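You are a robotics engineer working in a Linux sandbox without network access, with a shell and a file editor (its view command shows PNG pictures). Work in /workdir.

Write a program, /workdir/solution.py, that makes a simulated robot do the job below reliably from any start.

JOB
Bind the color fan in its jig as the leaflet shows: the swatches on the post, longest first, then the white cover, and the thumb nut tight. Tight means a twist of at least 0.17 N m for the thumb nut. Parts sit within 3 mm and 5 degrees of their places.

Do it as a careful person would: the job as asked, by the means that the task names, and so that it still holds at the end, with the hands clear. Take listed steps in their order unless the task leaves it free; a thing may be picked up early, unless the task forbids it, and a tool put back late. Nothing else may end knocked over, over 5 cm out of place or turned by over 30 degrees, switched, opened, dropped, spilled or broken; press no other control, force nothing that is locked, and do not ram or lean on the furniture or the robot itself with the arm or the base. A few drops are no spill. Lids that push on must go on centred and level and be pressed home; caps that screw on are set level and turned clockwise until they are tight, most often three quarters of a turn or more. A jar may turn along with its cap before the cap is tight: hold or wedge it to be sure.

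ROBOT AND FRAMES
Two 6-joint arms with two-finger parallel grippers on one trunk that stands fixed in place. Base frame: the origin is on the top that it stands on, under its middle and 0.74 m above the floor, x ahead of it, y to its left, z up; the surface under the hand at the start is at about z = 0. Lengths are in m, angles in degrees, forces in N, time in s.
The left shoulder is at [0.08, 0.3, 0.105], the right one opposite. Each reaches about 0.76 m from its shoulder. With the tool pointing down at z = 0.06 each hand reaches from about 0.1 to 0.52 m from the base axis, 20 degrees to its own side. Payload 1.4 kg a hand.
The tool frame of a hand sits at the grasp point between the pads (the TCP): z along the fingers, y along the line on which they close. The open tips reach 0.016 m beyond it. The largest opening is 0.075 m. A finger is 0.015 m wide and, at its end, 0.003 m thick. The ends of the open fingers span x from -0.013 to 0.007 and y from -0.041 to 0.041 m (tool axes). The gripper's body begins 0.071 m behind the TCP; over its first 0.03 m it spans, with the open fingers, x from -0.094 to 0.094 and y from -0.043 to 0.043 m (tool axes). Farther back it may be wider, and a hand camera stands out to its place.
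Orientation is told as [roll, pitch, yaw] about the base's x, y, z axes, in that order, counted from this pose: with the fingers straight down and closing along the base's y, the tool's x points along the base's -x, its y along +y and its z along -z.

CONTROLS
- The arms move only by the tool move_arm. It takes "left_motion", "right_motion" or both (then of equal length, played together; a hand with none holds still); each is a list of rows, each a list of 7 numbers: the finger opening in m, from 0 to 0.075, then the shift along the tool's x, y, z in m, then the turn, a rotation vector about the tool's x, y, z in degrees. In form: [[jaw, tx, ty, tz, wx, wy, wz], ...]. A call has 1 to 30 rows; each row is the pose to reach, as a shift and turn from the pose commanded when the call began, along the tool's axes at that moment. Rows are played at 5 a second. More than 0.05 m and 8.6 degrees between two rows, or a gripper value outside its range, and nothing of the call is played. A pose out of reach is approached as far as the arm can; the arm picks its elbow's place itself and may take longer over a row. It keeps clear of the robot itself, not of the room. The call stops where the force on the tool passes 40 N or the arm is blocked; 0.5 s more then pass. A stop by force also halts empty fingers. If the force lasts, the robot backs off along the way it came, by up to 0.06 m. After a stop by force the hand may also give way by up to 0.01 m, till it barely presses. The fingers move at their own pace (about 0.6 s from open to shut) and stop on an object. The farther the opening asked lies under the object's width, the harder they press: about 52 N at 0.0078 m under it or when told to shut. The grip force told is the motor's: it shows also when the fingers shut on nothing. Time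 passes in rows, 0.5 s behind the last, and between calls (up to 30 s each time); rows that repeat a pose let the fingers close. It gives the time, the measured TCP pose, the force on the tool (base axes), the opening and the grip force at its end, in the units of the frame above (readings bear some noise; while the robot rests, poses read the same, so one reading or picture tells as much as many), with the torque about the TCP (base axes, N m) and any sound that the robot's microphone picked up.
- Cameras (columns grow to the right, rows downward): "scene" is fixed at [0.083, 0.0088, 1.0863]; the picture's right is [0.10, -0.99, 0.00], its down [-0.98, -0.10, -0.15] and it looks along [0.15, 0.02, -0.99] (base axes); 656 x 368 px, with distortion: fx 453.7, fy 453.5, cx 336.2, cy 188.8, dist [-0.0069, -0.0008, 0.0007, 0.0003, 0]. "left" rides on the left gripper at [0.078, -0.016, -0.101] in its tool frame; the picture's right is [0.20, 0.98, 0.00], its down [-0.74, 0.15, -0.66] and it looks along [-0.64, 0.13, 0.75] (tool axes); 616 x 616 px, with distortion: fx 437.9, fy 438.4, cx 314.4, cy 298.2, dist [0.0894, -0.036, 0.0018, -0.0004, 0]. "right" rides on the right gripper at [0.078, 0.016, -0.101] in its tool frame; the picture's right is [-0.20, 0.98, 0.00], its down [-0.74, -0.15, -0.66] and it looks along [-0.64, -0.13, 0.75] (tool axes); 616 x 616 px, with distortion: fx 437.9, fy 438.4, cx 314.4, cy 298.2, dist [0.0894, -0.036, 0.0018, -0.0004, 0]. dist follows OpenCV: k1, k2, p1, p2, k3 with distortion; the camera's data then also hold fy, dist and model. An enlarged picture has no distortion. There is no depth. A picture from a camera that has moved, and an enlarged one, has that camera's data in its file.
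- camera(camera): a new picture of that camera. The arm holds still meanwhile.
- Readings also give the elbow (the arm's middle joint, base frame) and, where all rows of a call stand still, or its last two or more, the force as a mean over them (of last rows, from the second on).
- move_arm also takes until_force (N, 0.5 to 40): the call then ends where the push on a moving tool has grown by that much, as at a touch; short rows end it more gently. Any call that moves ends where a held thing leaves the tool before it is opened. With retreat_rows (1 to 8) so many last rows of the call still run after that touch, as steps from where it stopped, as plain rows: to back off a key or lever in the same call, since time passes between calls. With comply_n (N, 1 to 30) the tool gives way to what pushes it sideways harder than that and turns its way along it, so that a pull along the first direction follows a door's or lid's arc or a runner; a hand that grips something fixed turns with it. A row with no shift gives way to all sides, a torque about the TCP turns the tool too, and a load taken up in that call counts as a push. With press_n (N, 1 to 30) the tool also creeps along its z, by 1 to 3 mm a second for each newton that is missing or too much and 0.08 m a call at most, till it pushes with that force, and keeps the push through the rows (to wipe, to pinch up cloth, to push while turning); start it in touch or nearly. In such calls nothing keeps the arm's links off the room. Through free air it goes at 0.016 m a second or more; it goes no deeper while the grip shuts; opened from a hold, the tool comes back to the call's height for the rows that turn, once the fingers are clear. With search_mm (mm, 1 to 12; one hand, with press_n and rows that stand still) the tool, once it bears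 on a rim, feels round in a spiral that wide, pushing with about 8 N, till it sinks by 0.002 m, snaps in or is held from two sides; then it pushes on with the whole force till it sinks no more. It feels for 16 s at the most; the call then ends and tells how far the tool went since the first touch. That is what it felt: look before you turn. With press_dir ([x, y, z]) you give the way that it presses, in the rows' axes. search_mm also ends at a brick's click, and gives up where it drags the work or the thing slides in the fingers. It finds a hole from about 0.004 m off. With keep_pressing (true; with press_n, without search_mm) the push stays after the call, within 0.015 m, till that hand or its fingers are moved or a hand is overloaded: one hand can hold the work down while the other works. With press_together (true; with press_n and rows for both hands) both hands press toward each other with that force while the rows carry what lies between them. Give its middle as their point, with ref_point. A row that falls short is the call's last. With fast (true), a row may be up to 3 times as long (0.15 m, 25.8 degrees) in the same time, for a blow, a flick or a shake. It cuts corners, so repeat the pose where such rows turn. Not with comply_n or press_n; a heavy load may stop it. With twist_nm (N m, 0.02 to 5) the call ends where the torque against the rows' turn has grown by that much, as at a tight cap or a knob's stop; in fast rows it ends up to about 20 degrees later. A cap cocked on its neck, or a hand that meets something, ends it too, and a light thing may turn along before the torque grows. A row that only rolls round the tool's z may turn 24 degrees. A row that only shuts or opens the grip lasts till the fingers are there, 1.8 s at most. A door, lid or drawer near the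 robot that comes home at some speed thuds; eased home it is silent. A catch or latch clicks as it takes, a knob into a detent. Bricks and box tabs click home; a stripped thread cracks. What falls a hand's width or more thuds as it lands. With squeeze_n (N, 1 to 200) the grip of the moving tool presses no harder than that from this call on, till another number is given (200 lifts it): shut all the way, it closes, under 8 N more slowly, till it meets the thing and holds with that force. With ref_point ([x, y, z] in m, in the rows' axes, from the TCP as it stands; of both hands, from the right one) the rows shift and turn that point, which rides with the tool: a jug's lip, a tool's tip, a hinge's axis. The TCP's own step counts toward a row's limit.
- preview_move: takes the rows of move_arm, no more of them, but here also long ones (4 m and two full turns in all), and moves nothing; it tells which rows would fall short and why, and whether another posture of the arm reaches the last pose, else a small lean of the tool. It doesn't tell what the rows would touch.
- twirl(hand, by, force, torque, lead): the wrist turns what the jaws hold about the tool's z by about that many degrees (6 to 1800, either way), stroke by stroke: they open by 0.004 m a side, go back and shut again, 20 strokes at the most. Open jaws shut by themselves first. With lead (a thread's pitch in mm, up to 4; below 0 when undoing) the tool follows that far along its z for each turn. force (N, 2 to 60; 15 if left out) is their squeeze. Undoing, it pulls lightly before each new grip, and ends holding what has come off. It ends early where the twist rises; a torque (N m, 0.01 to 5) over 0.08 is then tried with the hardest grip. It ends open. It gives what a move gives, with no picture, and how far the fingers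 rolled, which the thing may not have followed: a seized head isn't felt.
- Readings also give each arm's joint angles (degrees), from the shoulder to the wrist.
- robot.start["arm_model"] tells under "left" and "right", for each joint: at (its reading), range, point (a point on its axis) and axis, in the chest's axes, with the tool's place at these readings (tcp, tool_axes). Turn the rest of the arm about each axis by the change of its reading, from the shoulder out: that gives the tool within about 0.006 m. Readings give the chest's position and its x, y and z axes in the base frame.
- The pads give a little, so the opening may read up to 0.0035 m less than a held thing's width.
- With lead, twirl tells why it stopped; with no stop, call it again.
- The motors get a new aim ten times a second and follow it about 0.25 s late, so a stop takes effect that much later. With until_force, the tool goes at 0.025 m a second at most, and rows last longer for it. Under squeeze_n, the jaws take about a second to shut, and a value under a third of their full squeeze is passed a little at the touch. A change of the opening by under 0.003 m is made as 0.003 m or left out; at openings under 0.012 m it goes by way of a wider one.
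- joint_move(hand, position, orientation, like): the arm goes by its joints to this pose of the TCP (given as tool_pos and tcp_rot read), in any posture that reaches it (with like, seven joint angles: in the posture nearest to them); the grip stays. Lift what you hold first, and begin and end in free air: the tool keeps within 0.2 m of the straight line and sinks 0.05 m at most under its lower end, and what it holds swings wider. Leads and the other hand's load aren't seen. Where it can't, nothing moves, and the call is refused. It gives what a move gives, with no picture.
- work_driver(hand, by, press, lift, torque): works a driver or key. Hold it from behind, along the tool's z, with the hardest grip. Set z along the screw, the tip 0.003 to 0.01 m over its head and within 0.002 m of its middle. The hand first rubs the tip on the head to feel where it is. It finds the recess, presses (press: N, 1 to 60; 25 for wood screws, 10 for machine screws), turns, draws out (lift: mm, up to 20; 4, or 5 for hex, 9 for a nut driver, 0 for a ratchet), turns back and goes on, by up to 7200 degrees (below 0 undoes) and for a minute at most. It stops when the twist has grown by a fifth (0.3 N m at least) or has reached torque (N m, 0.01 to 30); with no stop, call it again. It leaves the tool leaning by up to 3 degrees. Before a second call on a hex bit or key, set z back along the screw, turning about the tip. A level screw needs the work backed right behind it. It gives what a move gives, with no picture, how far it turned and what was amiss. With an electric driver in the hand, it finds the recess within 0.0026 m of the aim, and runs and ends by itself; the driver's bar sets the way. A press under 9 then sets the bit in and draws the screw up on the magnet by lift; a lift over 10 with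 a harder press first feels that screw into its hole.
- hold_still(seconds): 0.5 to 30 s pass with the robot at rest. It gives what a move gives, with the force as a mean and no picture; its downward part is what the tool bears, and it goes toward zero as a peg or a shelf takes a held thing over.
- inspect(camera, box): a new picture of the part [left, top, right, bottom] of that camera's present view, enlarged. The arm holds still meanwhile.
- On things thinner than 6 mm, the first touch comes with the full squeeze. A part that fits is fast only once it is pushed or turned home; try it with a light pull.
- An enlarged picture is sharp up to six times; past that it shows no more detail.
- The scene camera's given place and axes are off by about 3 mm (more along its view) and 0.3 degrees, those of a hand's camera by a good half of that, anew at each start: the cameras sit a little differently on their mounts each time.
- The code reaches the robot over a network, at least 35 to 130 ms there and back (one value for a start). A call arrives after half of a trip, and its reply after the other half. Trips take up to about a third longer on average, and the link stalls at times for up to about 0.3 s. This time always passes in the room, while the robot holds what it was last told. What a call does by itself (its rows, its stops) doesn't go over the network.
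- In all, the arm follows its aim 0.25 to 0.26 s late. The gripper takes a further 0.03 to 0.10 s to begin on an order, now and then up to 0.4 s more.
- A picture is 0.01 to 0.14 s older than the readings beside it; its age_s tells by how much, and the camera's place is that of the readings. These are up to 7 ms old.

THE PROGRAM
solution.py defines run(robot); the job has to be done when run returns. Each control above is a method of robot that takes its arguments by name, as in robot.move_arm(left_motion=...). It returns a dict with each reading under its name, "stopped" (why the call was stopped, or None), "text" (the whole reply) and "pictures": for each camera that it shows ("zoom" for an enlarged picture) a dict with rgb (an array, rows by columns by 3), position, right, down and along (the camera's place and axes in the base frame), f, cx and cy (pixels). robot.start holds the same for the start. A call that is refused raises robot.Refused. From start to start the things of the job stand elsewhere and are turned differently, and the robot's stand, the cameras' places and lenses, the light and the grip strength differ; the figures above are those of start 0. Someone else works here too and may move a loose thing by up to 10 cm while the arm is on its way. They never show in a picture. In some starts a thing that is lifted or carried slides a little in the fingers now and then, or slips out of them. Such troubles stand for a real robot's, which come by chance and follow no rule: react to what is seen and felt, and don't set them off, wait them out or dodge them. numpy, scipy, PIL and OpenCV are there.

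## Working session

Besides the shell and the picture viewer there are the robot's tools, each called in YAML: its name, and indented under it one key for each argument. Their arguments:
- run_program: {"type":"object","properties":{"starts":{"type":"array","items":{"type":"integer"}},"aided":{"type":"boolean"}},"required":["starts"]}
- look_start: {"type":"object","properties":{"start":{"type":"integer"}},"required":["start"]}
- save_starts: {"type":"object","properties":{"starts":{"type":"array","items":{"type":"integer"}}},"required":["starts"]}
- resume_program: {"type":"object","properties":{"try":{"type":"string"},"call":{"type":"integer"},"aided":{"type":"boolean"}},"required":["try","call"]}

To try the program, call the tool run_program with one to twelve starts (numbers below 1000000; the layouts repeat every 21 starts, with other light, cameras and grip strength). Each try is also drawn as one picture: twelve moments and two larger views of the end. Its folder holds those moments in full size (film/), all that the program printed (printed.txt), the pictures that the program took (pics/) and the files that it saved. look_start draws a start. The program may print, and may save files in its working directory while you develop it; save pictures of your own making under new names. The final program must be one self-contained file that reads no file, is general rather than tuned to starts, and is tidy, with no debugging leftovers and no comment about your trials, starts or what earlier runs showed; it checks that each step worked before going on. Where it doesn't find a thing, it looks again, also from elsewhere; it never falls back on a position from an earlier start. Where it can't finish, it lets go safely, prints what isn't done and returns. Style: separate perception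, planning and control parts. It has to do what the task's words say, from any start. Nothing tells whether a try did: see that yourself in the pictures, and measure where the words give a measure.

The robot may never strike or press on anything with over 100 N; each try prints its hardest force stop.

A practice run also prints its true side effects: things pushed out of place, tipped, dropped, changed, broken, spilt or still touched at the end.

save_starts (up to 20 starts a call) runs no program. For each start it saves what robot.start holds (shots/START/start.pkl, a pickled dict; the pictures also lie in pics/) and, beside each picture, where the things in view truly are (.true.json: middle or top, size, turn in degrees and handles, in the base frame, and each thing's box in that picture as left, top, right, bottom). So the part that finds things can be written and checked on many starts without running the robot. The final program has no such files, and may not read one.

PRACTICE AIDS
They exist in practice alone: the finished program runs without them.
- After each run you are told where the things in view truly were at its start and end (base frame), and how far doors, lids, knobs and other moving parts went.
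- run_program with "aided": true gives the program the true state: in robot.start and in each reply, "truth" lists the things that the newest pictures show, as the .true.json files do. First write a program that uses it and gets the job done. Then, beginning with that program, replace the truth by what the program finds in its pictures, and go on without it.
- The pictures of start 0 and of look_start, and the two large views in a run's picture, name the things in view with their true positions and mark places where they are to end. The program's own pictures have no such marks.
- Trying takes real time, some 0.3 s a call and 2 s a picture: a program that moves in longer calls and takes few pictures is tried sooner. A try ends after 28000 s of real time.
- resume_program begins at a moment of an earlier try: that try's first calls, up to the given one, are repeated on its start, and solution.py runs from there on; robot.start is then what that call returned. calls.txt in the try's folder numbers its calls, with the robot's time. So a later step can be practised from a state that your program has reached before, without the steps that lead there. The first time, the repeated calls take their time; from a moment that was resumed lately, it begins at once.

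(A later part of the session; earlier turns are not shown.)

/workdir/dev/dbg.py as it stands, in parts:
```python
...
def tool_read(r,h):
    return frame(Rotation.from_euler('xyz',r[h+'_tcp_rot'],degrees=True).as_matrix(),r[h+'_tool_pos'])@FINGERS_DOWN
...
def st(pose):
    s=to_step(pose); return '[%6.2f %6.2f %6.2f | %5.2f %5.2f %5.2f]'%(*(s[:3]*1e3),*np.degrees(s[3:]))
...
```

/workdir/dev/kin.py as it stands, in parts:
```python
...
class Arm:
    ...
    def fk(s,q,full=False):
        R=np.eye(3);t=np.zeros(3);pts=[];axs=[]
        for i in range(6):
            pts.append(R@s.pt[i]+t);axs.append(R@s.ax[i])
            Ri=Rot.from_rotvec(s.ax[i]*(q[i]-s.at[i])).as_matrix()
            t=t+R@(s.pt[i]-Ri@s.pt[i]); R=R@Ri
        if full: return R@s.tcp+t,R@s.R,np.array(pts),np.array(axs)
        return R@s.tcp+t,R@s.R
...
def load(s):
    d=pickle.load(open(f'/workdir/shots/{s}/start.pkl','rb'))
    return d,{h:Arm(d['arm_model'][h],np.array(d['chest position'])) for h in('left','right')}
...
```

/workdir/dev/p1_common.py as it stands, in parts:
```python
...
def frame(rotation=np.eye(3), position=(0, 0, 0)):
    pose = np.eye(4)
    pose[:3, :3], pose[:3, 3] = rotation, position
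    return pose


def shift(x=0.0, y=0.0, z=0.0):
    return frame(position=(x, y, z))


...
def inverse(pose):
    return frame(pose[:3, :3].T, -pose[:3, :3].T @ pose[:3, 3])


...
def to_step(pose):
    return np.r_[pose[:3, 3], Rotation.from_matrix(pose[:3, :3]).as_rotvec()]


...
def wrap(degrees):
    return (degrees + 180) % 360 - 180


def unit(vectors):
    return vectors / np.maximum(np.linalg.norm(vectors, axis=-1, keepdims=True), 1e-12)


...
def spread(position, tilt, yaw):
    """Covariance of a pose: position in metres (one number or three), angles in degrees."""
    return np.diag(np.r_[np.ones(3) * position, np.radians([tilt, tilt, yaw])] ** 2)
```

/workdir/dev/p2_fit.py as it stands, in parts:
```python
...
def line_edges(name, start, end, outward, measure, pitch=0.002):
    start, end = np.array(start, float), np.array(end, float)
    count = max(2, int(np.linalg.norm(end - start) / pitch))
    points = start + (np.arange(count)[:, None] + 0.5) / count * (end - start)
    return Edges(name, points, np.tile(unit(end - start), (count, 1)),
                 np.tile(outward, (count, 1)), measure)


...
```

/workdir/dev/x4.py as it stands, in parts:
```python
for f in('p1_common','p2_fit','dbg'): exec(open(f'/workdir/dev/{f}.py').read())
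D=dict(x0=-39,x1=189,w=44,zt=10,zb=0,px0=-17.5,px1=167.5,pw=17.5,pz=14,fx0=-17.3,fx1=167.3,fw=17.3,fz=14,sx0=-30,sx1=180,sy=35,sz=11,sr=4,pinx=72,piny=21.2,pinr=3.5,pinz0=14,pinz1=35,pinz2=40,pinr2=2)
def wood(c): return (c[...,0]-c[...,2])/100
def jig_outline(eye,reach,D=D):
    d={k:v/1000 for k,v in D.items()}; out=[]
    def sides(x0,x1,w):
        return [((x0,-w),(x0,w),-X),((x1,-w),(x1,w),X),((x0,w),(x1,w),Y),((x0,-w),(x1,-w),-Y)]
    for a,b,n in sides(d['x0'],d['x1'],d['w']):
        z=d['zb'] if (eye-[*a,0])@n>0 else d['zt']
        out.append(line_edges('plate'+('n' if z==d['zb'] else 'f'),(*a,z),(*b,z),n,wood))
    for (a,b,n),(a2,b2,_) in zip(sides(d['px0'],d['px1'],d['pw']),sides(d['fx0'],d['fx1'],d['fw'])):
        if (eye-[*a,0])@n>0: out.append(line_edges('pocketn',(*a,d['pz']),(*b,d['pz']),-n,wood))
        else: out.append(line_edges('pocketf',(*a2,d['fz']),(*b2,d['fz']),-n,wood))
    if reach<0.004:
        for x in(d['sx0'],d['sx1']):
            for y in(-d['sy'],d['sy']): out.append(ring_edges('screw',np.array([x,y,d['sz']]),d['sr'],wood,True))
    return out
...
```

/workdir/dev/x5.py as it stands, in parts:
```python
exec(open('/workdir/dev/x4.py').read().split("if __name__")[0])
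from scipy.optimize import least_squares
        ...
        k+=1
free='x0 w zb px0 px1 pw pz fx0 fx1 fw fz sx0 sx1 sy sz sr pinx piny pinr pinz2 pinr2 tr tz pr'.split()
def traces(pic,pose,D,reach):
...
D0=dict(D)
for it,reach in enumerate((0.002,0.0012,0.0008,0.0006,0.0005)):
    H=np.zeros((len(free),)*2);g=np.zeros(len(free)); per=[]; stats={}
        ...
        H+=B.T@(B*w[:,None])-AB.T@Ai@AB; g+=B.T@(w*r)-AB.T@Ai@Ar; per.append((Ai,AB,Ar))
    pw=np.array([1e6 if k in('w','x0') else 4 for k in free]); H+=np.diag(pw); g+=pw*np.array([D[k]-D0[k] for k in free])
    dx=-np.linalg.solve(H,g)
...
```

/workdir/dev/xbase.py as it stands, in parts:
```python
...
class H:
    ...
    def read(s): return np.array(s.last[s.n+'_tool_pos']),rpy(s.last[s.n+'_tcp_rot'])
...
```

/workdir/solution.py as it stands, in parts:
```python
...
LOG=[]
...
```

View /workdir/m.png

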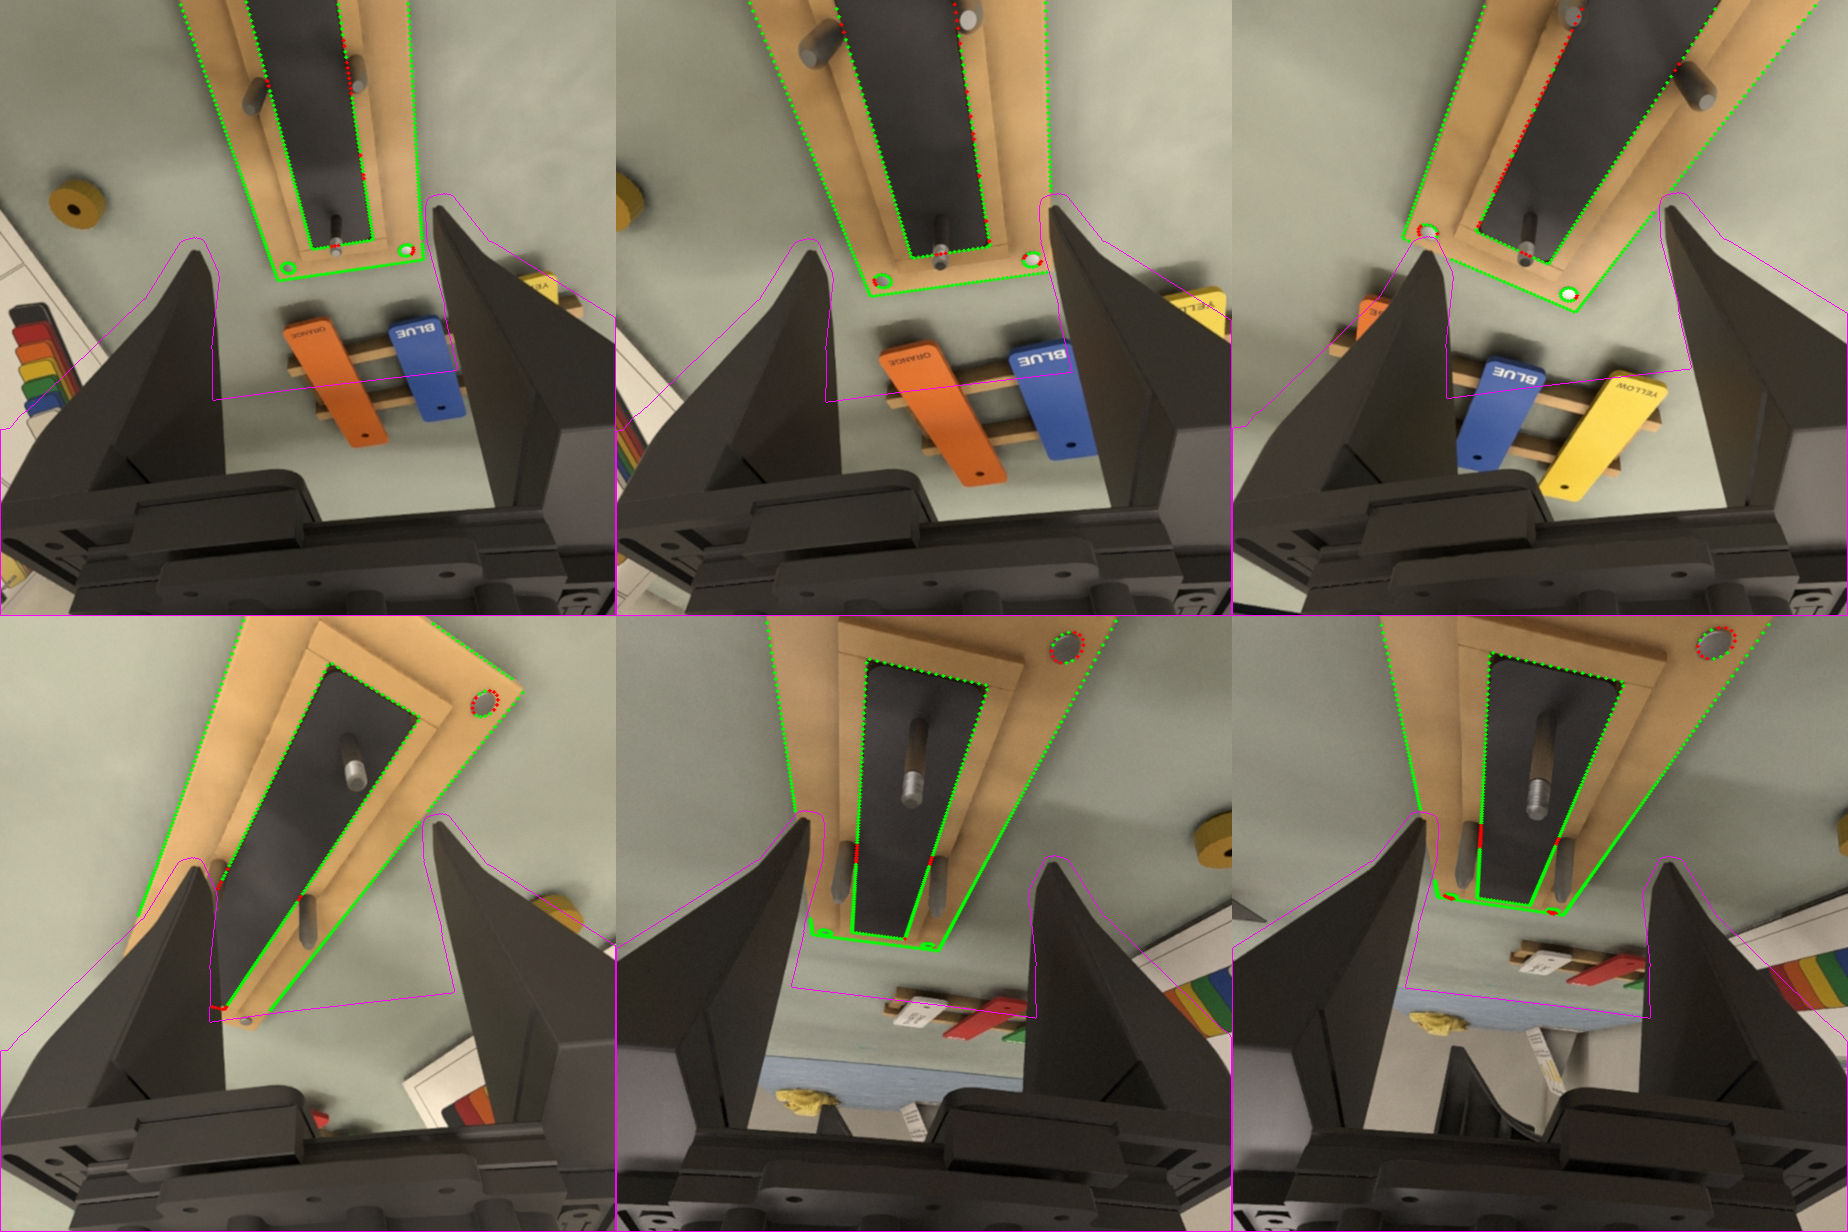

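```bash
cd /workdir; sed -i 's|count = max(2, int(np.linalg.norm(end - start) / pitch))|count = max(2, int(np.linalg.norm(end - start) / pitch + 0.3))|' dev/p2_fit.py; time python3 dev/x5.py
cat > dev/x6.py <<'E'
for f in('p1_common','dbg'): exec(open(f'/workdir/dev/{f}.py').read())
import sys; sys.path.insert(0,'/workdir/dev')
from kin import load
from scipy.optimize import least_squares
cal=pickle.load(open('/workdir/dev/cal1.pkl','rb'))
def tau(a,q):
    p,R,pts,axs=a.fk(q,True)
    m=[(1.2,(pts[1]+pts[2])/2,1),(1.0,(pts[2]+pts[3])/2,2),(0.45,pts[4],3),(0.9,p-0.11*R[:,2],4)]
    return np.array([sum(np.cross(c-pts[i],[0,0,-9.8*k])@axs[i] for k,c,j in m if j>=i) for i in range(6)])
for s in(0,2,12):
    d,A=load(s); a=A['right']; C=[c for c in cal if c[0]==s and c[1]=='R']
    def res(x):
        out=[]
        for c in C:
            q=np.radians(np.array(c[3]['right_joint angles'])[[0,1,3,4,5,6]])
            t=tau(a,q)
            p0,R0_=a.fk(q);p1,R1=a.fk(q+np.radians(x[:6]+np.r_[0,x[9:13],0]*t))
            T=frame(R1,p1)@inverse(frame(R0_,p0))@c[6]@shift(*x[6:9]/1000)
            T=shift(*x[13:16]/1000)@T
            e=to_step(inverse(c[5])@T); out+=[*(e[:3]*1000),*(np.degrees(e[3:])*3)]
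        return np.r_[out,x[:6]/3,x[6:9]/1.5,x[9:13]/[.5,.5,2,2],x[13:16]/5]
    r=least_squares(res,np.zeros(16)); print(s,r.x.round(2),'rms mm, deg',np.sqrt((r.fun[:-16].reshape(-1,6)**2).mean(0))/[1,1,1,3,3,3])
E
python3 dev/x6.py
```

```text
{'x0': -39.0, 'w': 44.0, 'zb': 1.66, 'px0': -17.14, 'px1': 167.5, 'pw': 17.2, 'pz': 13.97, 'fx0': -17.2, 'fx1': 166.74, 'fw': 17.27, 'fz': 13.97, 'sx0': -29.39, 'sx1': 177.93, 'sy': 34.37, 'sz': 11.43, 'sr': 3.88, 'pinx': 70.88, 'piny': 21.06, 'pinr': 3.91, 'pinz2': 40.99, 'pinr2': 2.04, 'tr': 1.97, 'tz': 46.09, 'pr': 2.94}
[0.   0.   0.11 0.02 0.5  0.01 0.06 0.03 0.12 0.01 0.03 0.03 0.13 0.02 0.04 0.01 0.03 0.01 0.01 0.07 0.03 0.01 0.04 0.01]
{np.str_('pocketn'): (1652, -0.0, 0.14), np.str_('platef'): (4967, -0.02, 0.15), np.str_('pin'): (1047, -0.04, 0.72), np.str_('post'): (552, 0.0, 0.44), np.str_('pintop'): (195, 0.49, 2.02), np.str_('posttop'): (392, 0.09, 0.52), np.str_('screw'): (829, 0.09, 0.45), np.str_('pocketf'): (3291, 0.0, 0.14), np.str_('platen'): (428, -0.01, 0.12)}
0 [ 0.82 -2.11  1.43 -2.21  2.25  1.12  0.08 -0.41  0.06  0.19 -0.03  0.65  0.49 -5.09  2.54  1.8 ] rms mm, deg [0.7811 0.4852 0.8556 0.2407 0.2362 0.2269]
2 [ 0.16 -1.19  1.48 -0.95  0.47  3.41  0.67 -0.24  1.56  0.09 -0.08  0.45  0.02 -0.84 -1.47 -0.51] rms mm, deg [0.9218 0.5035 0.8303 0.2128 0.2303 0.2109]
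12 [-0.03 -1.42  1.16 -2.02 -0.25  2.33  0.12 -0.32  0.62  0.14 -0.13  0.85  0.45 -7.6   0.25 -0.04] rms mm, deg [0.7488 0.4164 0.8264 0.1643 0.1749 0.221 ]
real	0m8.935s
user	0m8.880s
sys	0m0.204s
```

View /workdir/m.png

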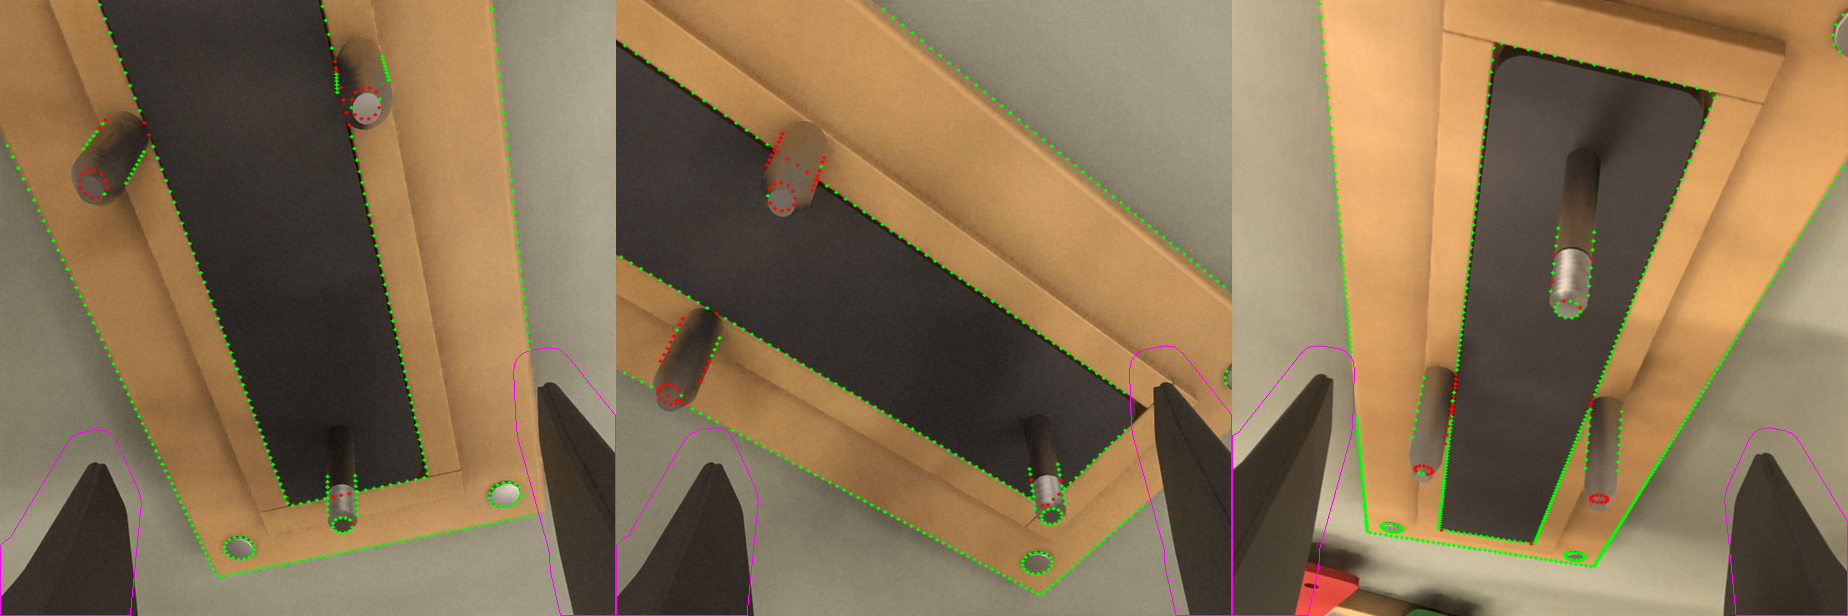

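```bash
cd /workdir; python3 - <<'E'
s=open('dev/x4.py').read()
s=s.replace("""        z=d['zb'] if (eye-[*a,0])@n>0 else d['zt']
        out.append(line_edges('plate'+('n' if z==d['zb'] else 'f'),(*a,z),(*b,z),n,wood))""",
"""        near=(eye-[*a,0])@n>0; rb=d['rb']
        z=d['zb']+rb if near else d['zt']-rb
        ray=unit(np.array([(eye-[*a,z])@n,eye[2]-z])); o=rb*(ray[1]*n-ray[0]*Z)-rb*n
        out.append(line_edges('plate'+('n' if near else 'f'),(*a,z)+o,(*b,z)+o,n,wood,0.002*np.linalg.norm(np.subtract(a,b))/(0.09 if n[0] else 0.23)))""")
s=s.replace("out.append(line_edges('pocketn',(*a,d['pz']),(*b,d['pz']),-n,wood))","out.append(line_edges('pocketn',(*a,d['pz']),(*b,d['pz']),-n,wood,np.linalg.norm(np.subtract(a,b))/(17 if n[0] else 92)))")
s=s.replace("out.append(line_edges('pocketf',(*a2,d['fz']),(*b2,d['fz']),-n,wood))","out.append(line_edges('pocketf',(*a2,d['fz']),(*b2,d['fz']),-n,wood,np.linalg.norm(np.subtract(a2,b2))/(17 if n[0] else 92)))")
s=s.replace("x0=-39,x1=189,w=44,","rb=1.5,x0=-40,x1=190,w=45,").replace("pinr=3.5","pinr=4").replace("pinz2=40","pinz2=43.5").replace("piny=21.2,","piny=21.4,")
open('dev/x4.py','w').write(s)
s=open('dev/x5.py').read()
s=s.replace("free='x0 w zb","free='rb x1 zt x0 w zb").replace("k in('w','x0')","k in('sy','tz')").replace("(0.002,0.0012,0.0008,0.0006,0.0005)","(0.002,0.002,0.0012,0.0008,0.0006,0.0005,0.0005)").replace("tr=1.8","tr=2")
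open('dev/x5.py','w').write(s)
E
python3 dev/x4.py > o.txt; python3 dev/x5.py; python3 dev/x6.py; grep "^2 S" o.txt
```

```text
{'rb': 1.23, 'x1': 190.07, 'zt': 9.91, 'x0': -39.9, 'w': 44.87, 'zb': 0.26, 'px0': -17.56, 'px1': 167.5, 'pw': 17.54, 'pz': 13.39, 'fx0': -17.55, 'fx1': 168.2, 'fw': 17.55, 'fz': 13.34, 'sx0': -29.99, 'sx1': 179.64, 'sy': 35.0, 'sz': 10.72, 'sr': 3.95, 'pinx': 71.88, 'piny': 21.46, 'pinr': 3.98, 'pinz2': 43.01, 'pinr2': 2.02, 'tr': 1.99, 'tz': 46.0, 'pr': 3.0}
[0.18 0.19 0.11 0.04 0.03 0.14 0.03 0.5  0.01 0.04 0.03 0.15 0.01 0.04 0.03 0.15 0.   0.04 0.01 0.03 0.01 0.01 0.03 0.01 0.01 0.   0.01]
{np.str_('pocketn'): (1671, -0.01, 0.14), np.str_('post'): (559, 0.03, 0.35), np.str_('pin'): (1088, 0.02, 0.18), np.str_('screw'): (835, 0.1, 0.45), np.str_('posttop'): (410, 0.05, 0.28), np.str_('pintop'): (726, 0.02, 0.18), np.str_('pocketf'): (3304, -0.0, 0.15), np.str_('platef'): (5047, -0.0, 0.08), np.str_('platen'): (430, -0.0, 0.1)}
0 [ 0.87 -1.34  0.02 -1.29  1.96  1.16  0.78 -0.16 -1.53  0.15  0.01  0.6  -0.39 -5.5  -0.08  0.29] rms mm, deg [0.8122 0.5954 0.8108 0.2924 0.2012 0.2477]
2 [ 0.27 -0.75  0.4  -0.36  0.19  3.51  1.29 -0.15 -0.12  0.07 -0.    0.3  -0.72 -0.48 -3.96 -1.31] rms mm, deg [0.524  0.5831 0.7208 0.2993 0.2477 0.2458]
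12 [ 0.07 -0.81 -0.2  -1.3  -0.55  2.42  0.82 -0.11 -0.74  0.11 -0.05  0.67 -0.34 -7.53 -2.64 -1.19] rms mm, deg [0.6213 0.5033 0.7231 0.2556 0.1927 0.2298]
2 S [ -3.46  -4.15  -2.30 | -0.38 -0.54 -3.36] 1.00 [318.  -46.4  70.4]
2 S [ -3.45  -4.09  -2.39 | -0.41 -0.54 -3.36] 1.00 [318.  -46.4  70.4]
2 S [ -3.74  -3.97  -2.29 | -0.34 -0.56 -3.32] 1.00 [318.3 -46.2  70.7]
2 S [ -3.73  -3.94  -2.28 | -0.36 -0.55 -3.32] 1.00 [318.3 -46.2  70.7]
2 S [ -3.58  -4.18  -2.28 | -0.36 -0.55 -3.36] 1.00 [318.1 -45.9  70.7]
2 S [ -3.65  -4.15  -2.31 | -0.39 -0.56 -3.34] 1.00 [318.2 -45.9  70.7]
2 S [ -3.66  -4.09  -2.32 | -0.41 -0.57 -3.35] 1.00 [318.2 -46.   70.7]
2 S [ -3.63  -4.18  -2.31 | -0.37 -0.54 -3.34] 1.00 [318.2 -46.   70.7]
2 S [ -4.20  -3.68  -2.33 | -0.40 -0.53 -3.21] 1.00 [319.9 -45.3  69.4]
2 S [ -4.15  -3.72  -2.30 | -0.38 -0.52 -3.22] 1.00 [320.  -45.3  69.4]
2 S [ -3.64  -4.28  -2.29 | -0.39 -0.55 -3.30] 1.00 [319.9 -44.4  69.3]
2 S [ -3.63  -4.31  -2.30 | -0.37 -0.54 -3.30] 1.00 [319.9 -44.4  69.2]
2 S [ -3.65  -4.09  -2.38 | -0.43 -0.51 -3.27] 1.00 [319.7 -44.9  68.9]
2 S [ -3.83  -3.76  -2.23 | -0.37 -0.55 -3.22] 1.00 [319.7 -45.3  68.8]
2 S [ -4.03  -3.65  -2.24 | -0.39 -0.53 -3.20] 1.00 [320.  -45.5  68.8]
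2 S [ -4.03  -3.67  -2.22 | -0.38 -0.54 -3.20] 1.00 [320.  -45.5  68.8]
2 S [ -4.34  -3.61  -1.99 | -0.29 -0.52 -3.18] 1.00 [325.7 -41.6  70.7]
2 S [ -4.09  -3.84  -2.25 | -0.33 -0.46 -3.21] 1.00 [325.8 -41.5  71.9]
2 S [ -4.04  -3.82  -2.23 | -0.30 -0.47 -3.21] 1.00 [325.6 -41.4  71.7]
2 S [ -4.06  -3.85  -2.23 | -0.30 -0.50 -3.22] 1.00 [325.6 -41.4  71.7]
2 S [ -4.15  -3.77  -2.26 | -0.33 -0.63 -3.23] 1.00 [325.3 -41.7  71.8]
2 S [ -3.80  -4.05  -2.16 | -0.33 -0.63 -3.27] 1.00 [324.7 -41.3  72.6]
2 S [ -4.11  -3.78  -2.02 | -0.33 -0.63 -3.23] 1.00 [325.2 -41.7  72.4]
2 S [ -4.10  -3.81  -2.03 | -0.31 -0.62 -3.23] 1.00 [325.2 -41.7  72.4]
```

```bash
cd /workdir; cat > dev/p4_arm.py <<'E'
# --------------------------------------------------------------------------------------
# Planning: the arm
# --------------------------------------------------------------------------------------

JOINTS = [0, 1, 3, 4, 5, 6]


class Arm:
    """Kinematics of one arm, and a running estimate of how it differs from its readings.

    `errors` holds six joint offsets (radians), two factors for the sag under the arm's own
    weight, and the shift of the arm's base against the frame in which the things are mapped.
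    """

    def __init__(self, model, chest):
        self.reference = np.radians(np.array(model["at"])[JOINTS])
        self.limits = np.radians(np.array(model["range"])[JOINTS])
        self.limits[2, 0] = np.radians(22)  # the arm is stretched out just under this angle
        self.points = np.array(model["point"])[JOINTS] + chest
        self.axes = unit(np.array(model["axis"])[JOINTS])
        self.tool = frame(Rotation.from_matrix(np.array(model["tool_axes"]).T).as_matrix(),
                          np.array(model["tcp"]) + chest)
        self.base = self.points[0] * [1, 1, 0]
        self.errors = np.r_[np.radians([0, -0.8, 0, -0.8, 0, 0, 0.1, 0.5]), 0, 0, 0]
        self.doubt = np.diag(np.r_[np.radians([1, 1, 1.2, 2, 2.5, 3, 0.05, 0.3]),
                                   0.007, 0.007, 0.002] ** 2)

    def chain(self, angles):
        """Tool poses, joint points and joint axes for rows of joint angles."""
        angles = np.atleast_2d(angles)
        pose = np.tile(np.eye(4), (len(angles), 1, 1))
        points, axes = np.zeros((2, len(angles), 6, 3))
        for j, (point, axis) in enumerate(zip(self.points, self.axes)):
            axes[:, j] = pose[:, :3, :3] @ axis
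            points[:, j] = pose[:, :3, :3] @ point + pose[:, :3, 3]
            joint = np.tile(np.eye(4), (len(angles), 1, 1))
            turned = np.outer(angles[:, j] - self.reference[j], axis)
            joint[:, :3, :3] = Rotation.from_rotvec(turned).as_matrix()
            joint[:, :3, 3] = point - joint[:, :3, :3] @ point
            pose = pose @ joint
        return pose @ self.tool, points, axes

    def bend(self, angles, errors):
        """By how much the links are turned further than the motors read."""
        tool, points, axes = self.chain(angles)
        gripper = tool[:, :3, 3] - 0.11 * tool[:, :3, 2]
        hand = [(4.4, points[:, 4]), (8.8, gripper)]
        links = [(11.8, points[:, 1:3].mean(1)), (9.8, points[:, 2:4].mean(1))]
        bend = np.tile(errors[:6], (len(tool), 1))
        for j, factor, weights in ((1, errors[6], links + hand), (3, errors[7], hand)):
            torque = sum(np.cross(at - points[:, j], -newtons * Z) for newtons, at in weights)
            bend[:, j] += factor * np.sum(torque * axes[:, j], 1)
        return bend

    def posture(self, angles, errors=None):
        """True tool poses and joint points for rows of motor angles."""
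        errors = self.errors if errors is None else errors
        tool, points, _ = self.chain(np.atleast_2d(angles) + self.bend(angles, errors))
        return shift(*errors[8:]) @ tool, points + errors[8:]

    def true_pose(self, angles, read, errors=None):
        return self.posture(angles, errors)[0][0] @ inverse(self.chain(angles)[0][0]) @ read

    def solve(self, poses):
        """Motor angles for true tool poses, and the room to the nearest joint limit in degrees."""
        goals = shift(*-self.errors[8:]) @ np.array(poses).reshape(-1, 4, 4)
        angles = self.first_guess(goals)
        for _ in range(14):
            tool, points, axes = self.chain(angles)
            twist = Rotation.from_matrix(goals[:, :3, :3] @ tool[:, :3, :3].transpose(0, 2, 1))
            miss = np.c_[goals[:, :3, 3] - tool[:, :3, 3], 0.2 * twist.as_rotvec()]
            rates = np.concatenate([np.cross(axes, tool[:, None, :3, 3] - points), 0.2 * axes], 2)
            step = np.linalg.solve(rates @ rates.transpose(0, 2, 1) + 1e-5 * np.eye(6),
                                   rates @ miss[..., None])[..., 0]
            angles += step * 0.5 / np.maximum(np.abs(step).max(1, keepdims=True), 0.5)
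        angles[:, 5] = np.radians(wrap(np.degrees(angles[:, 5])))
        angles -= self.bend(angles, self.errors)
        room = np.degrees(np.minimum(angles - self.limits[:, 0], self.limits[:, 1] - angles).min(1))
        return angles, np.where(np.linalg.norm(miss, axis=1) < 3e-4, room, -90.0)

    def first_guess(self, goals):
        wrist = goals[:, :3, 3] - 0.166 * goals[:, :3, 2] - self.base
        bearing = np.arctan2(wrist[:, 1], wrist[:, 0])
        roll = np.arctan2(-goals[:, 1, 0], -goals[:, 0, 0]) - bearing
        angles = np.tile(np.radians([0.0, 20, 85, 65, 90, 0]), (len(goals), 1))
        angles[:, 0] = bearing * np.sign(self.axes[0, 2])
        angles[:, 5] = np.radians(wrap(np.degrees(roll))) * -np.sign(self.axes[0, 2])
        return angles

    def learn(self, angles, read, thing_in_tool, thing, covariance):
        """Refine `errors` from the sight of a thing whose pose is known within `covariance`."""
        def miss(errors):
            return to_step(inverse(thing) @ self.true_pose(angles, read, errors) @ thing_in_tool)

        now = miss(self.errors)
        slopes = np.array([miss(self.errors + 1e-5 * s) - now for s in np.eye(11)]).T / 1e-5
        total = slopes @ self.doubt @ slopes.T + covariance + spread(0.0012, 0.35, 0.35)
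        if now @ np.linalg.solve(total, now) > 60:
            return
        gain = self.doubt @ slopes.T @ np.linalg.inv(total)
        self.errors = self.errors - gain @ now
        self.doubt = self.doubt - gain @ slopes @ self.doubt


E
cat > dev/x7.py <<'E'
for f in('p1_common','p4_arm','dbg'): exec(open(f'/workdir/dev/{f}.py').read())
import time
d=pickle.load(open('/workdir/shots/0/start.pkl','rb'))
L=pickle.load(open('/workdir/runs/005_start0/log.pkl','rb'))
A={h:Arm(d['arm_model'][h],np.array(d['chest position'])) for h in('left','right')}
for e in L[::9]+L[-4:-2]:
    h=e['hand'];a=A[h];q=np.radians(np.array(e['read'][h+'_joint angles'])[JOINTS]);T=tool_read(e['read'],h)
    qq,room=a.solve([a.true_pose(q,T)])
    print(h,st(inverse(T)@a.chain(q)[0][0]),np.degrees(qq[0]-q).round(2),room.round(1),np.degrees(a.first_guess(T[None])[0]-q).round())
t=time.time();a.solve([T]*1000);print(time.time()-t);t=time.time();a.solve([T]);print(time.time()-t)
E
python3 dev/x7.py
cat dev/p1_common.py dev/p4_arm.py dev/dbg.py > solution.py; cat >> solution.py <<'E'
def run(robot):
    S=robot.start; A={h:Arm(S['arm_model'][h],np.array(S['chest position'])) for h in('left','right')}
    last=S; LOG=[]; sys.stdout=open('log.txt','w')
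    def q(h): return np.radians(np.array(last[h+'_joint angles'])[JOINTS])
    def go(goals):
        nonlocal last
        rows={}
        for h,g in goals.items():
            a=A[h]; P=a.chain(np.linspace(q(h),np.radians(g),21))[0]
            rows[h+'_motion']=[[0.075,*map(float,s[:3]),*map(float,np.degrees(s[3:]))] for s in[to_step(inverse(P[0])@p) for p in P[1:]]]
        last=robot.move_arm(**rows); print(last['text'])
    def keep(tag,r):
        LOG.append(dict(tag=tag,read={k:v for k,v in last.items() if k not in('pictures','truth')},pic=list(r['pictures'].values())[0],truth=r.get('truth')))
    def survey(tag):
        p=S['pictures']['scene']; keep(tag+'full',robot.camera(camera='scene'))
        g=np.stack(np.meshgrid(np.arange(0,0.85,0.02),np.arange(-0.7,0.42,0.02),[0.0]),-1).reshape(-1,3)
        g=g[np.minimum(np.hypot(g[:,0]-0.06,g[:,1]+0.3)-0.72,np.hypot(g[:,0]-0.06,g[:,1]-0.3)-0.5)<0]
        dd=g-p['position']; z=dd@p['along']; uv=np.c_[p['cx']+p['f']*(dd@p['right'])/z,p['cy']+p['f']*(dd@p['down'])/z]
        uv=uv[(uv>0).all(1)&(uv<[656,368]).all(1)]
        zoom=np.clip(800*np.median(z)/p['f'],1,6); size=np.array([656,368])/zoom; lo,hi=uv.min(0),uv.max(0)
        n=np.ceil((hi-lo)/(size*0.96)).astype(int); print(zoom,n)
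        for i in np.linspace(lo[0],max(lo[0],hi[0]-size[0]),n[0]):
            for j in np.linspace(lo[1],max(lo[1],hi[1]-size[1]),n[1]):
                keep(tag,robot.inspect(camera='scene',box=[int(i),int(j),min(656,int(i+size[0])),min(368,int(j+size[1]))]))
    go({h:[np.degrees(q(h)[0]),-12,112,78,90,0] for h in A})
    for h in A:
        keep(h+'tips',robot.inspect(camera=h,box=[150,110,480,440]))
    go({h:[-90,-12,112,78,90,0] for h in A})
    survey('park')
    for h in A:
        keep(h+'tips',robot.inspect(camera=h,box=[150,110,480,440]))
    pickle.dump(LOG,open('log.pkl','wb')); sys.stdout.flush()
E
```

```text
right [ -0.13  -0.18  -0.07 |  0.02  0.03 -0.01] [-0.01 -0.06  0.09 -0.05 -0.04 -0.01] [9.3] [ -5.  -2.   6. -14.   0.  -5.]
right [  0.32   0.33   0.02 |  0.01  0.10 -0.01] [-0.05 -0.01 -0.   -0.09 -0.02 -0.04] [17.7] [-1. -9.  4. -5.  0. -1.]
right [ -0.38  -0.19  -0.21 |  0.06 -0.06 -0.02] [-0.    0.01  0.06 -0.   -0.06  0.01] [39.9] [ -1.  14. -21.  17.   2.  -1.]
right [  0.38  -0.05  -0.08 |  0.01 -0.00 -0.01] [ 0.04  0.07 -0.09  0.02 -0.    0.05] [17.6] [-5. -8.  3. -5.  0. -5.]
right [ -0.20   0.20   0.33 | -0.09 -0.01 -0.01] [-0.01 -0.07  0.03 -0.03  0.07 -0.  ] [18.] [-5. -8.  3. -5.  0. -5.]
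right [ -0.03  -0.20  -0.22 | -0.09 -0.01 -0.01] [ 0.05 -0.09  0.18 -0.16  0.07  0.06] [17.] [ -4. -10.   6.  -6.   0.  -4.]
left [  0.67   0.20   0.17 |  0.06  0.08  0.01] [ 0.07 -0.03 -0.03 -0.07  0.02  0.09] [27.4] [ -4. -12.  10.   4.   9.  -5.]
left [  0.26   0.49   0.21 | -0.07  0.06 -0.08] [ 0.05 -0.03 -0.01 -0.03 -0.05 -0.04] [46.] [ 0. -3. -6. 23. -1.  1.]
left [  0.27   0.20   0.20 |  0.03  0.07 -0.08] [ 0.05 -0.03 -0.01 -0.03  0.05 -0.04] [46.] [ 0. -3. -6. 23. -1.  1.]
0.044187068939208984
0.0034990310668945312
```

run_program:
  starts: [0,1,2,3,4,5,6,7,8,9]
  aided: true

```text
start 0: the program ran to its end; ended at 10 s after 11 calls; force stops 0; side effects: none; picture: runs/006_start0/film.png
truly, at the start (base frame, m): red swatch middle [0.441, -0.379, 0.014], turned -95.0 degrees; orange swatch middle [0.342, 0.127, 0.014], turned -81.0 degrees; yellow swatch middle [0.207, 0.106, 0.014], turned -81.0 degrees; green swatch middle [0.509, -0.385, 0.014], turned -95.0 degrees; blue swatch middle [0.274, 0.116, 0.014], turned -81.0 degrees; fan front cover middle [0.374, -0.373, 0.014], turned -95.0 degrees; thumb nut middle [0.456, -0.057, 0.008], turned 171.0 degrees; drying rest middle [0.441, -0.379, 0.006], turned -95.0 degrees; fan back cover middle [0.318, -0.1, 0.028], turned -90.0 degrees; drying rest middle [0.274, 0.116, 0.006], turned -81.0 degrees; fan leaflet middle [0.602, -0.032, 0.133], turned -93.0 degrees
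truly, at the end (base frame, m): red swatch middle [0.441, -0.379, 0.014], turned -95.0 degrees; orange swatch middle [0.342, 0.127, 0.014], turned -81.0 degrees; yellow swatch middle [0.207, 0.106, 0.014], turned -81.0 degrees; green swatch middle [0.509, -0.385, 0.014], turned -95.0 degrees; blue swatch middle [0.274, 0.116, 0.014], turned -81.0 degrees; fan front cover middle [0.374, -0.373, 0.014], turned -95.0 degrees; thumb nut middle [0.456, -0.057, 0.008], turned 171.0 degrees; drying rest middle [0.441, -0.379, 0.006], turned -95.0 degrees; drying rest middle [0.274, 0.116, 0.006], turned -81.0 degrees

start 1: the program ran to its end; ended at 10 s after 13 calls; force stops 0; side effects: none; picture: runs/006_start1/film.png
truly, at the start (base frame, m): red swatch middle [0.301, -0.375, 0.014], turned -92.0 degrees; orange swatch middle [0.438, 0.213, 0.014], turned -60.0 degrees; yellow swatch middle [0.321, 0.144, 0.014], turned -60.0 degrees; green swatch middle [0.369, -0.377, 0.014], turned -92.0 degrees; blue swatch middle [0.38, 0.178, 0.014], turned -60.0 degrees; fan front cover middle [0.233, -0.373, 0.014], turned -92.0 degrees; thumb nut middle [0.132, -0.003, 0.008], turned -165.0 degrees; drying rest middle [0.38, 0.178, 0.006], turned -60.0 degrees; drying rest middle [0.301, -0.375, 0.006], turned -92.0 degrees; fan leaflet middle [0.585, -0.186, 0.133], turned -103.0 degrees; fan back cover middle [0.318, -0.1, 0.028], turned -90.0 degrees
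truly, at the end (base frame, m): red swatch middle [0.301, -0.375, 0.014], turned -92.0 degrees; orange swatch middle [0.438, 0.213, 0.014], turned -60.0 degrees; yellow swatch middle [0.321, 0.144, 0.014], turned -60.0 degrees; green swatch middle [0.369, -0.377, 0.014], turned -92.0 degrees; blue swatch middle [0.38, 0.178, 0.014], turned -60.0 degrees; fan front cover middle [0.233, -0.373, 0.014], turned -92.0 degrees; thumb nut middle [0.132, -0.003, 0.008], turned -165.0 degrees; drying rest middle [0.301, -0.375, 0.006], turned -92.0 degrees

start 2: the program ran to its end; ended at 10 s after 11 calls; force stops 0; side effects: none; picture: runs/006_start2/film.png
truly, at the start (base frame, m): red swatch middle [0.224, -0.334, 0.014], turned -111.0 degrees; orange swatch middle [0.313, 0.153, 0.014], turned -94.0 degrees; yellow swatch middle [0.178, 0.162, 0.014], turned -94.0 degrees; green swatch middle [0.288, -0.358, 0.014], turned -111.0 degrees; blue swatch middle [0.245, 0.158, 0.014], turned -94.0 degrees; fan front cover middle [0.161, -0.31, 0.014], turned -111.0 degrees; thumb nut middle [0.459, -0.017, 0.008], turned 5.0 degrees; drying rest middle [0.224, -0.334, 0.006], turned -111.0 degrees; drying rest middle [0.245, 0.158, 0.006], turned -94.0 degrees; fan back cover middle [0.318, -0.1, 0.028], turned -90.0 degrees; fan leaflet middle [0.616, -0.053, 0.133], turned -98.0 degrees
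truly, at the end (base frame, m): red swatch middle [0.224, -0.334, 0.014], turned -111.0 degrees; orange swatch middle [0.313, 0.153, 0.014], turned -94.0 degrees; yellow swatch middle [0.178, 0.162, 0.014], turned -94.0 degrees; green swatch middle [0.288, -0.358, 0.014], turned -111.0 degrees; blue swatch middle [0.245, 0.158, 0.014], turned -94.0 degrees; fan front cover middle [0.161, -0.31, 0.014], turned -111.0 degrees; thumb nut middle [0.459, -0.017, 0.008], turned 5.0 degrees; drying rest middle [0.224, -0.334, 0.006], turned -111.0 degrees; drying rest middle [0.245, 0.158, 0.006], turned -94.0 degrees

start 3: the program ran to its end; ended at 11 s after 13 calls; force stops 0; side effects: none; picture: runs/006_start3/film.png
truly, at the start (base frame, m): red swatch middle [0.368, -0.379, 0.014], turned -115.0 degrees; orange swatch middle [0.288, 0.171, 0.014], turned -82.0 degrees; yellow swatch middle [0.153, 0.152, 0.014], turned -82.0 degrees; green swatch middle [0.43, -0.408, 0.014], turned -115.0 degrees; blue swatch middle [0.221, 0.162, 0.014], turned -82.0 degrees; fan front cover middle [0.307, -0.35, 0.014], turned -115.0 degrees; thumb nut middle [0.117, -0.472, 0.008], turned -3.0 degrees; drying rest middle [0.368, -0.379, 0.006], turned -115.0 degrees; drying rest middle [0.221, 0.162, 0.006], turned -82.0 degrees; fan back cover middle [0.268, -0.1, 0.028], turned -90.0 degrees; fan leaflet middle [0.548, 0.012, 0.133], turned -77.0 degrees
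truly, at the end (base frame, m): red swatch middle [0.368, -0.379, 0.014], turned -115.0 degrees; orange swatch middle [0.288, 0.171, 0.014], turned -82.0 degrees; yellow swatch middle [0.153, 0.152, 0.014], turned -82.0 degrees; green swatch middle [0.43, -0.408, 0.014], turned -115.0 degrees; blue swatch middle [0.221, 0.162, 0.014], turned -82.0 degrees; fan front cover middle [0.307, -0.35, 0.014], turned -115.0 degrees; thumb nut middle [0.117, -0.472, 0.008], turned -3.0 degrees; drying rest middle [0.368, -0.379, 0.006], turned -115.0 degrees; drying rest middle [0.221, 0.162, 0.006], turned -82.0 degrees

start 4: the program ran to its end; ended at 10 s after 13 calls; force stops 0; side effects: none; picture: runs/006_start4/film.png
truly, at the start (base frame, m): red swatch middle [0.296, -0.379, 0.014], turned -92.0 degrees; orange swatch middle [0.219, 0.166, 0.014], turned -60.0 degrees; yellow swatch middle [0.101, 0.099, 0.014], turned -60.0 degrees; green swatch middle [0.364, -0.382, 0.014], turned -92.0 degrees; blue swatch middle [0.16, 0.132, 0.014], turned -60.0 degrees; fan front cover middle [0.228, -0.377, 0.014], turned -92.0 degrees; thumb nut middle [0.115, -0.146, 0.008], turned -82.0 degrees; drying rest middle [0.296, -0.379, 0.006], turned -92.0 degrees; fan back cover middle [0.268, -0.1, 0.028], turned -90.0 degrees; fan leaflet middle [0.562, -0.035, 0.133], turned -103.0 degrees; drying rest middle [0.16, 0.132, 0.006], turned -60.0 degrees
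truly, at the end (base frame, m): red swatch middle [0.296, -0.379, 0.014], turned -92.0 degrees; orange swatch middle [0.219, 0.166, 0.014], turned -60.0 degrees; yellow swatch middle [0.101, 0.099, 0.014], turned -60.0 degrees; green swatch middle [0.364, -0.382, 0.014], turned -92.0 degrees; blue swatch middle [0.16, 0.132, 0.014], turned -60.0 degrees; fan front cover middle [0.228, -0.377, 0.014], turned -92.0 degrees; thumb nut middle [0.115, -0.146, 0.008], turned -82.0 degrees; drying rest middle [0.296, -0.379, 0.006], turned -92.0 degrees; drying rest middle [0.16, 0.132, 0.006], turned -60.0 degrees

start 5: the program ran to its end; ended at 10 s after 13 calls; force stops 0; side effects: none; picture: runs/006_start5/film.png
truly, at the start (base frame, m): red swatch middle [0.549, -0.39, 0.014], turned -75.0 degrees; orange swatch middle [0.21, 0.087, 0.014], turned -17.0 degrees; yellow swatch middle [0.17, -0.043, 0.014], turned -17.0 degrees; green swatch middle [0.615, -0.372, 0.014], turned -75.0 degrees; blue swatch middle [0.19, 0.022, 0.014], turned -17.0 degrees; fan front cover middle [0.484, -0.407, 0.014], turned -75.0 degrees; thumb nut middle [0.709, -0.21, 0.008], turned 130.0 degrees; fan leaflet middle [0.558, 0.007, 0.133], turned -41.0 degrees; drying rest middle [0.19, 0.022, 0.006], turned -17.0 degrees; drying rest middle [0.549, -0.39, 0.006], turned -75.0 degrees; fan back cover middle [0.402, -0.164, 0.028], turned -45.0 degrees
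truly, at the end (base frame, m): red swatch middle [0.549, -0.39, 0.014], turned -75.0 degrees; orange swatch middle [0.21, 0.087, 0.014], turned -17.0 degrees; yellow swatch middle [0.17, -0.043, 0.014], turned -17.0 degrees; green swatch middle [0.615, -0.372, 0.014], turned -75.0 degrees; blue swatch middle [0.19, 0.022, 0.014], turned -17.0 degrees; fan front cover middle [0.484, -0.407, 0.014], turned -75.0 degrees; thumb nut middle [0.709, -0.21, 0.008], turned 130.0 degrees

start 6: the program ran to its end; ended at 11 s after 13 calls; force stops 0; side effects: none; picture: runs/006_start6/film.png
truly, at the start (base frame, m): red swatch middle [0.271, -0.443, 0.014], turned -93.0 degrees; orange swatch middle [0.298, 0.129, 0.014], turned -79.0 degrees; yellow swatch middle [0.165, 0.103, 0.014], turned -79.0 degrees; green swatch middle [0.339, -0.447, 0.014], turned -93.0 degrees; blue swatch middle [0.232, 0.116, 0.014], turned -79.0 degrees; fan front cover middle [0.203, -0.44, 0.014], turned -93.0 degrees; thumb nut middle [0.168, -0.145, 0.008], turned -26.0 degrees; drying rest middle [0.271, -0.443, 0.006], turned -93.0 degrees; drying rest middle [0.232, 0.116, 0.006], turned -79.0 degrees; fan back cover middle [0.318, -0.15, 0.028], turned -90.0 degrees
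truly, at the end (base frame, m): red swatch middle [0.271, -0.443, 0.014], turned -93.0 degrees; orange swatch middle [0.298, 0.129, 0.014], turned -79.0 degrees; yellow swatch middle [0.165, 0.103, 0.014], turned -79.0 degrees; green swatch middle [0.339, -0.447, 0.014], turned -93.0 degrees; blue swatch middle [0.232, 0.116, 0.014], turned -79.0 degrees; fan front cover middle [0.203, -0.44, 0.014], turned -93.0 degrees; thumb nut middle [0.168, -0.145, 0.008], turned -26.0 degrees; drying rest middle [0.271, -0.443, 0.006], turned -93.0 degrees; fan back cover middle [0.318, -0.15, 0.028], turned -90.0 degrees; drying rest middle [0.232, 0.116, 0.006], turned -79.0 degrees

start 7: the program ran to its end; ended at 11 s after 11 calls; force stops 0; side effects: none; picture: runs/006_start7/film.png
truly, at the start (base frame, m): red swatch middle [0.371, -0.387, 0.014], turned -115.0 degrees; orange swatch middle [0.374, 0.151, 0.014], turned -115.0 degrees; yellow swatch middle [0.25, 0.208, 0.014], turned -115.0 degrees; green swatch middle [0.433, -0.416, 0.014], turned -115.0 degrees; blue swatch middle [0.312, 0.18, 0.014], turned -115.0 degrees; fan front cover middle [0.31, -0.358, 0.014], turned -115.0 degrees; thumb nut middle [0.236, 0.029, 0.008], turned 109.0 degrees; drying rest middle [0.371, -0.387, 0.006], turned -115.0 degrees; drying rest middle [0.312, 0.18, 0.006], turned -115.0 degrees; fan back cover middle [0.318, -0.1, 0.028], turned -90.0 degrees; fan leaflet middle [0.574, -0.023, 0.133], turned -80.0 degrees
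truly, at the end (base frame, m): red swatch middle [0.371, -0.387, 0.014], turned -115.0 degrees; orange swatch middle [0.374, 0.151, 0.014], turned -115.0 degrees; yellow swatch middle [0.25, 0.208, 0.014], turned -115.0 degrees; green swatch middle [0.433, -0.416, 0.014], turned -115.0 degrees; blue swatch middle [0.312, 0.18, 0.014], turned -115.0 degrees; fan front cover middle [0.31, -0.358, 0.014], turned -115.0 degrees; thumb nut middle [0.236, 0.029, 0.008], turned 109.0 degrees; drying rest middle [0.371, -0.387, 0.006], turned -115.0 degrees; drying rest middle [0.312, 0.18, 0.006], turned -115.0 degrees

start 8: the program ran to its end; ended at 11 s after 13 calls; force stops 0; side effects: none; picture: runs/006_start8/film.png
truly, at the start (base frame, m): red swatch middle [0.224, -0.377, 0.014], turned -109.0 degrees; orange swatch middle [0.402, 0.151, 0.014], turned -70.0 degrees; yellow swatch middle [0.274, 0.105, 0.014], turned -70.0 degrees; green swatch middle [0.289, -0.399, 0.014], turned -109.0 degrees; blue swatch middle [0.338, 0.128, 0.014], turned -70.0 degrees; fan front cover middle [0.16, -0.355, 0.014], turned -109.0 degrees; thumb nut middle [0.392, -0.018, 0.008], turned -120.0 degrees; drying rest middle [0.224, -0.377, 0.006], turned -109.0 degrees; drying rest middle [0.338, 0.128, 0.006], turned -70.0 degrees; fan back cover middle [0.318, -0.15, 0.028], turned -90.0 degrees
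truly, at the end (base frame, m): red swatch middle [0.224, -0.377, 0.014], turned -109.0 degrees; orange swatch middle [0.402, 0.151, 0.014], turned -70.0 degrees; yellow swatch middle [0.274, 0.105, 0.014], turned -70.0 degrees; green swatch middle [0.289, -0.399, 0.014], turned -109.0 degrees; blue swatch middle [0.338, 0.128, 0.014], turned -70.0 degrees; fan front cover middle [0.16, -0.355, 0.014], turned -109.0 degrees; thumb nut middle [0.392, -0.018, 0.008], turned -120.0 degrees; drying rest middle [0.224, -0.377, 0.006], turned -109.0 degrees; fan back cover middle [0.318, -0.15, 0.028], turned -90.0 degrees

start 9: the program ran to its end; ended at 10 s after 13 calls; force stops 0; side effects: none; picture: runs/006_start9/film.png
truly, at the start (base frame, m): red swatch middle [0.521, -0.362, 0.014], turned -60.0 degrees; orange swatch middle [0.236, 0.081, 0.014], turned -50.0 degrees; yellow swatch middle [0.131, -0.005, 0.014], turned -50.0 degrees; green swatch middle [0.58, -0.328, 0.014], turned -60.0 degrees; blue swatch middle [0.184, 0.038, 0.014], turned -50.0 degrees; fan front cover middle [0.462, -0.396, 0.014], turned -60.0 degrees; thumb nut middle [0.333, -0.008, 0.008], turned 31.0 degrees; fan back cover middle [0.402, -0.164, 0.028], turned -45.0 degrees; drying rest middle [0.521, -0.362, 0.006], turned -60.0 degrees; fan leaflet middle [0.587, 0.049, 0.133], turned -39.0 degrees; drying rest middle [0.184, 0.038, 0.006], turned -50.0 degrees
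truly, at the end (base frame, m): red swatch middle [0.521, -0.362, 0.014], turned -60.0 degrees; orange swatch middle [0.236, 0.081, 0.014], turned -50.0 degrees; yellow swatch middle [0.131, -0.005, 0.014], turned -50.0 degrees; green swatch middle [0.58, -0.328, 0.014], turned -60.0 degrees; blue swatch middle [0.184, 0.038, 0.014], turned -50.0 degrees; fan front cover middle [0.462, -0.396, 0.014], turned -60.0 degrees; thumb nut middle [0.333, -0.008, 0.008], turned 31.0 degrees
```

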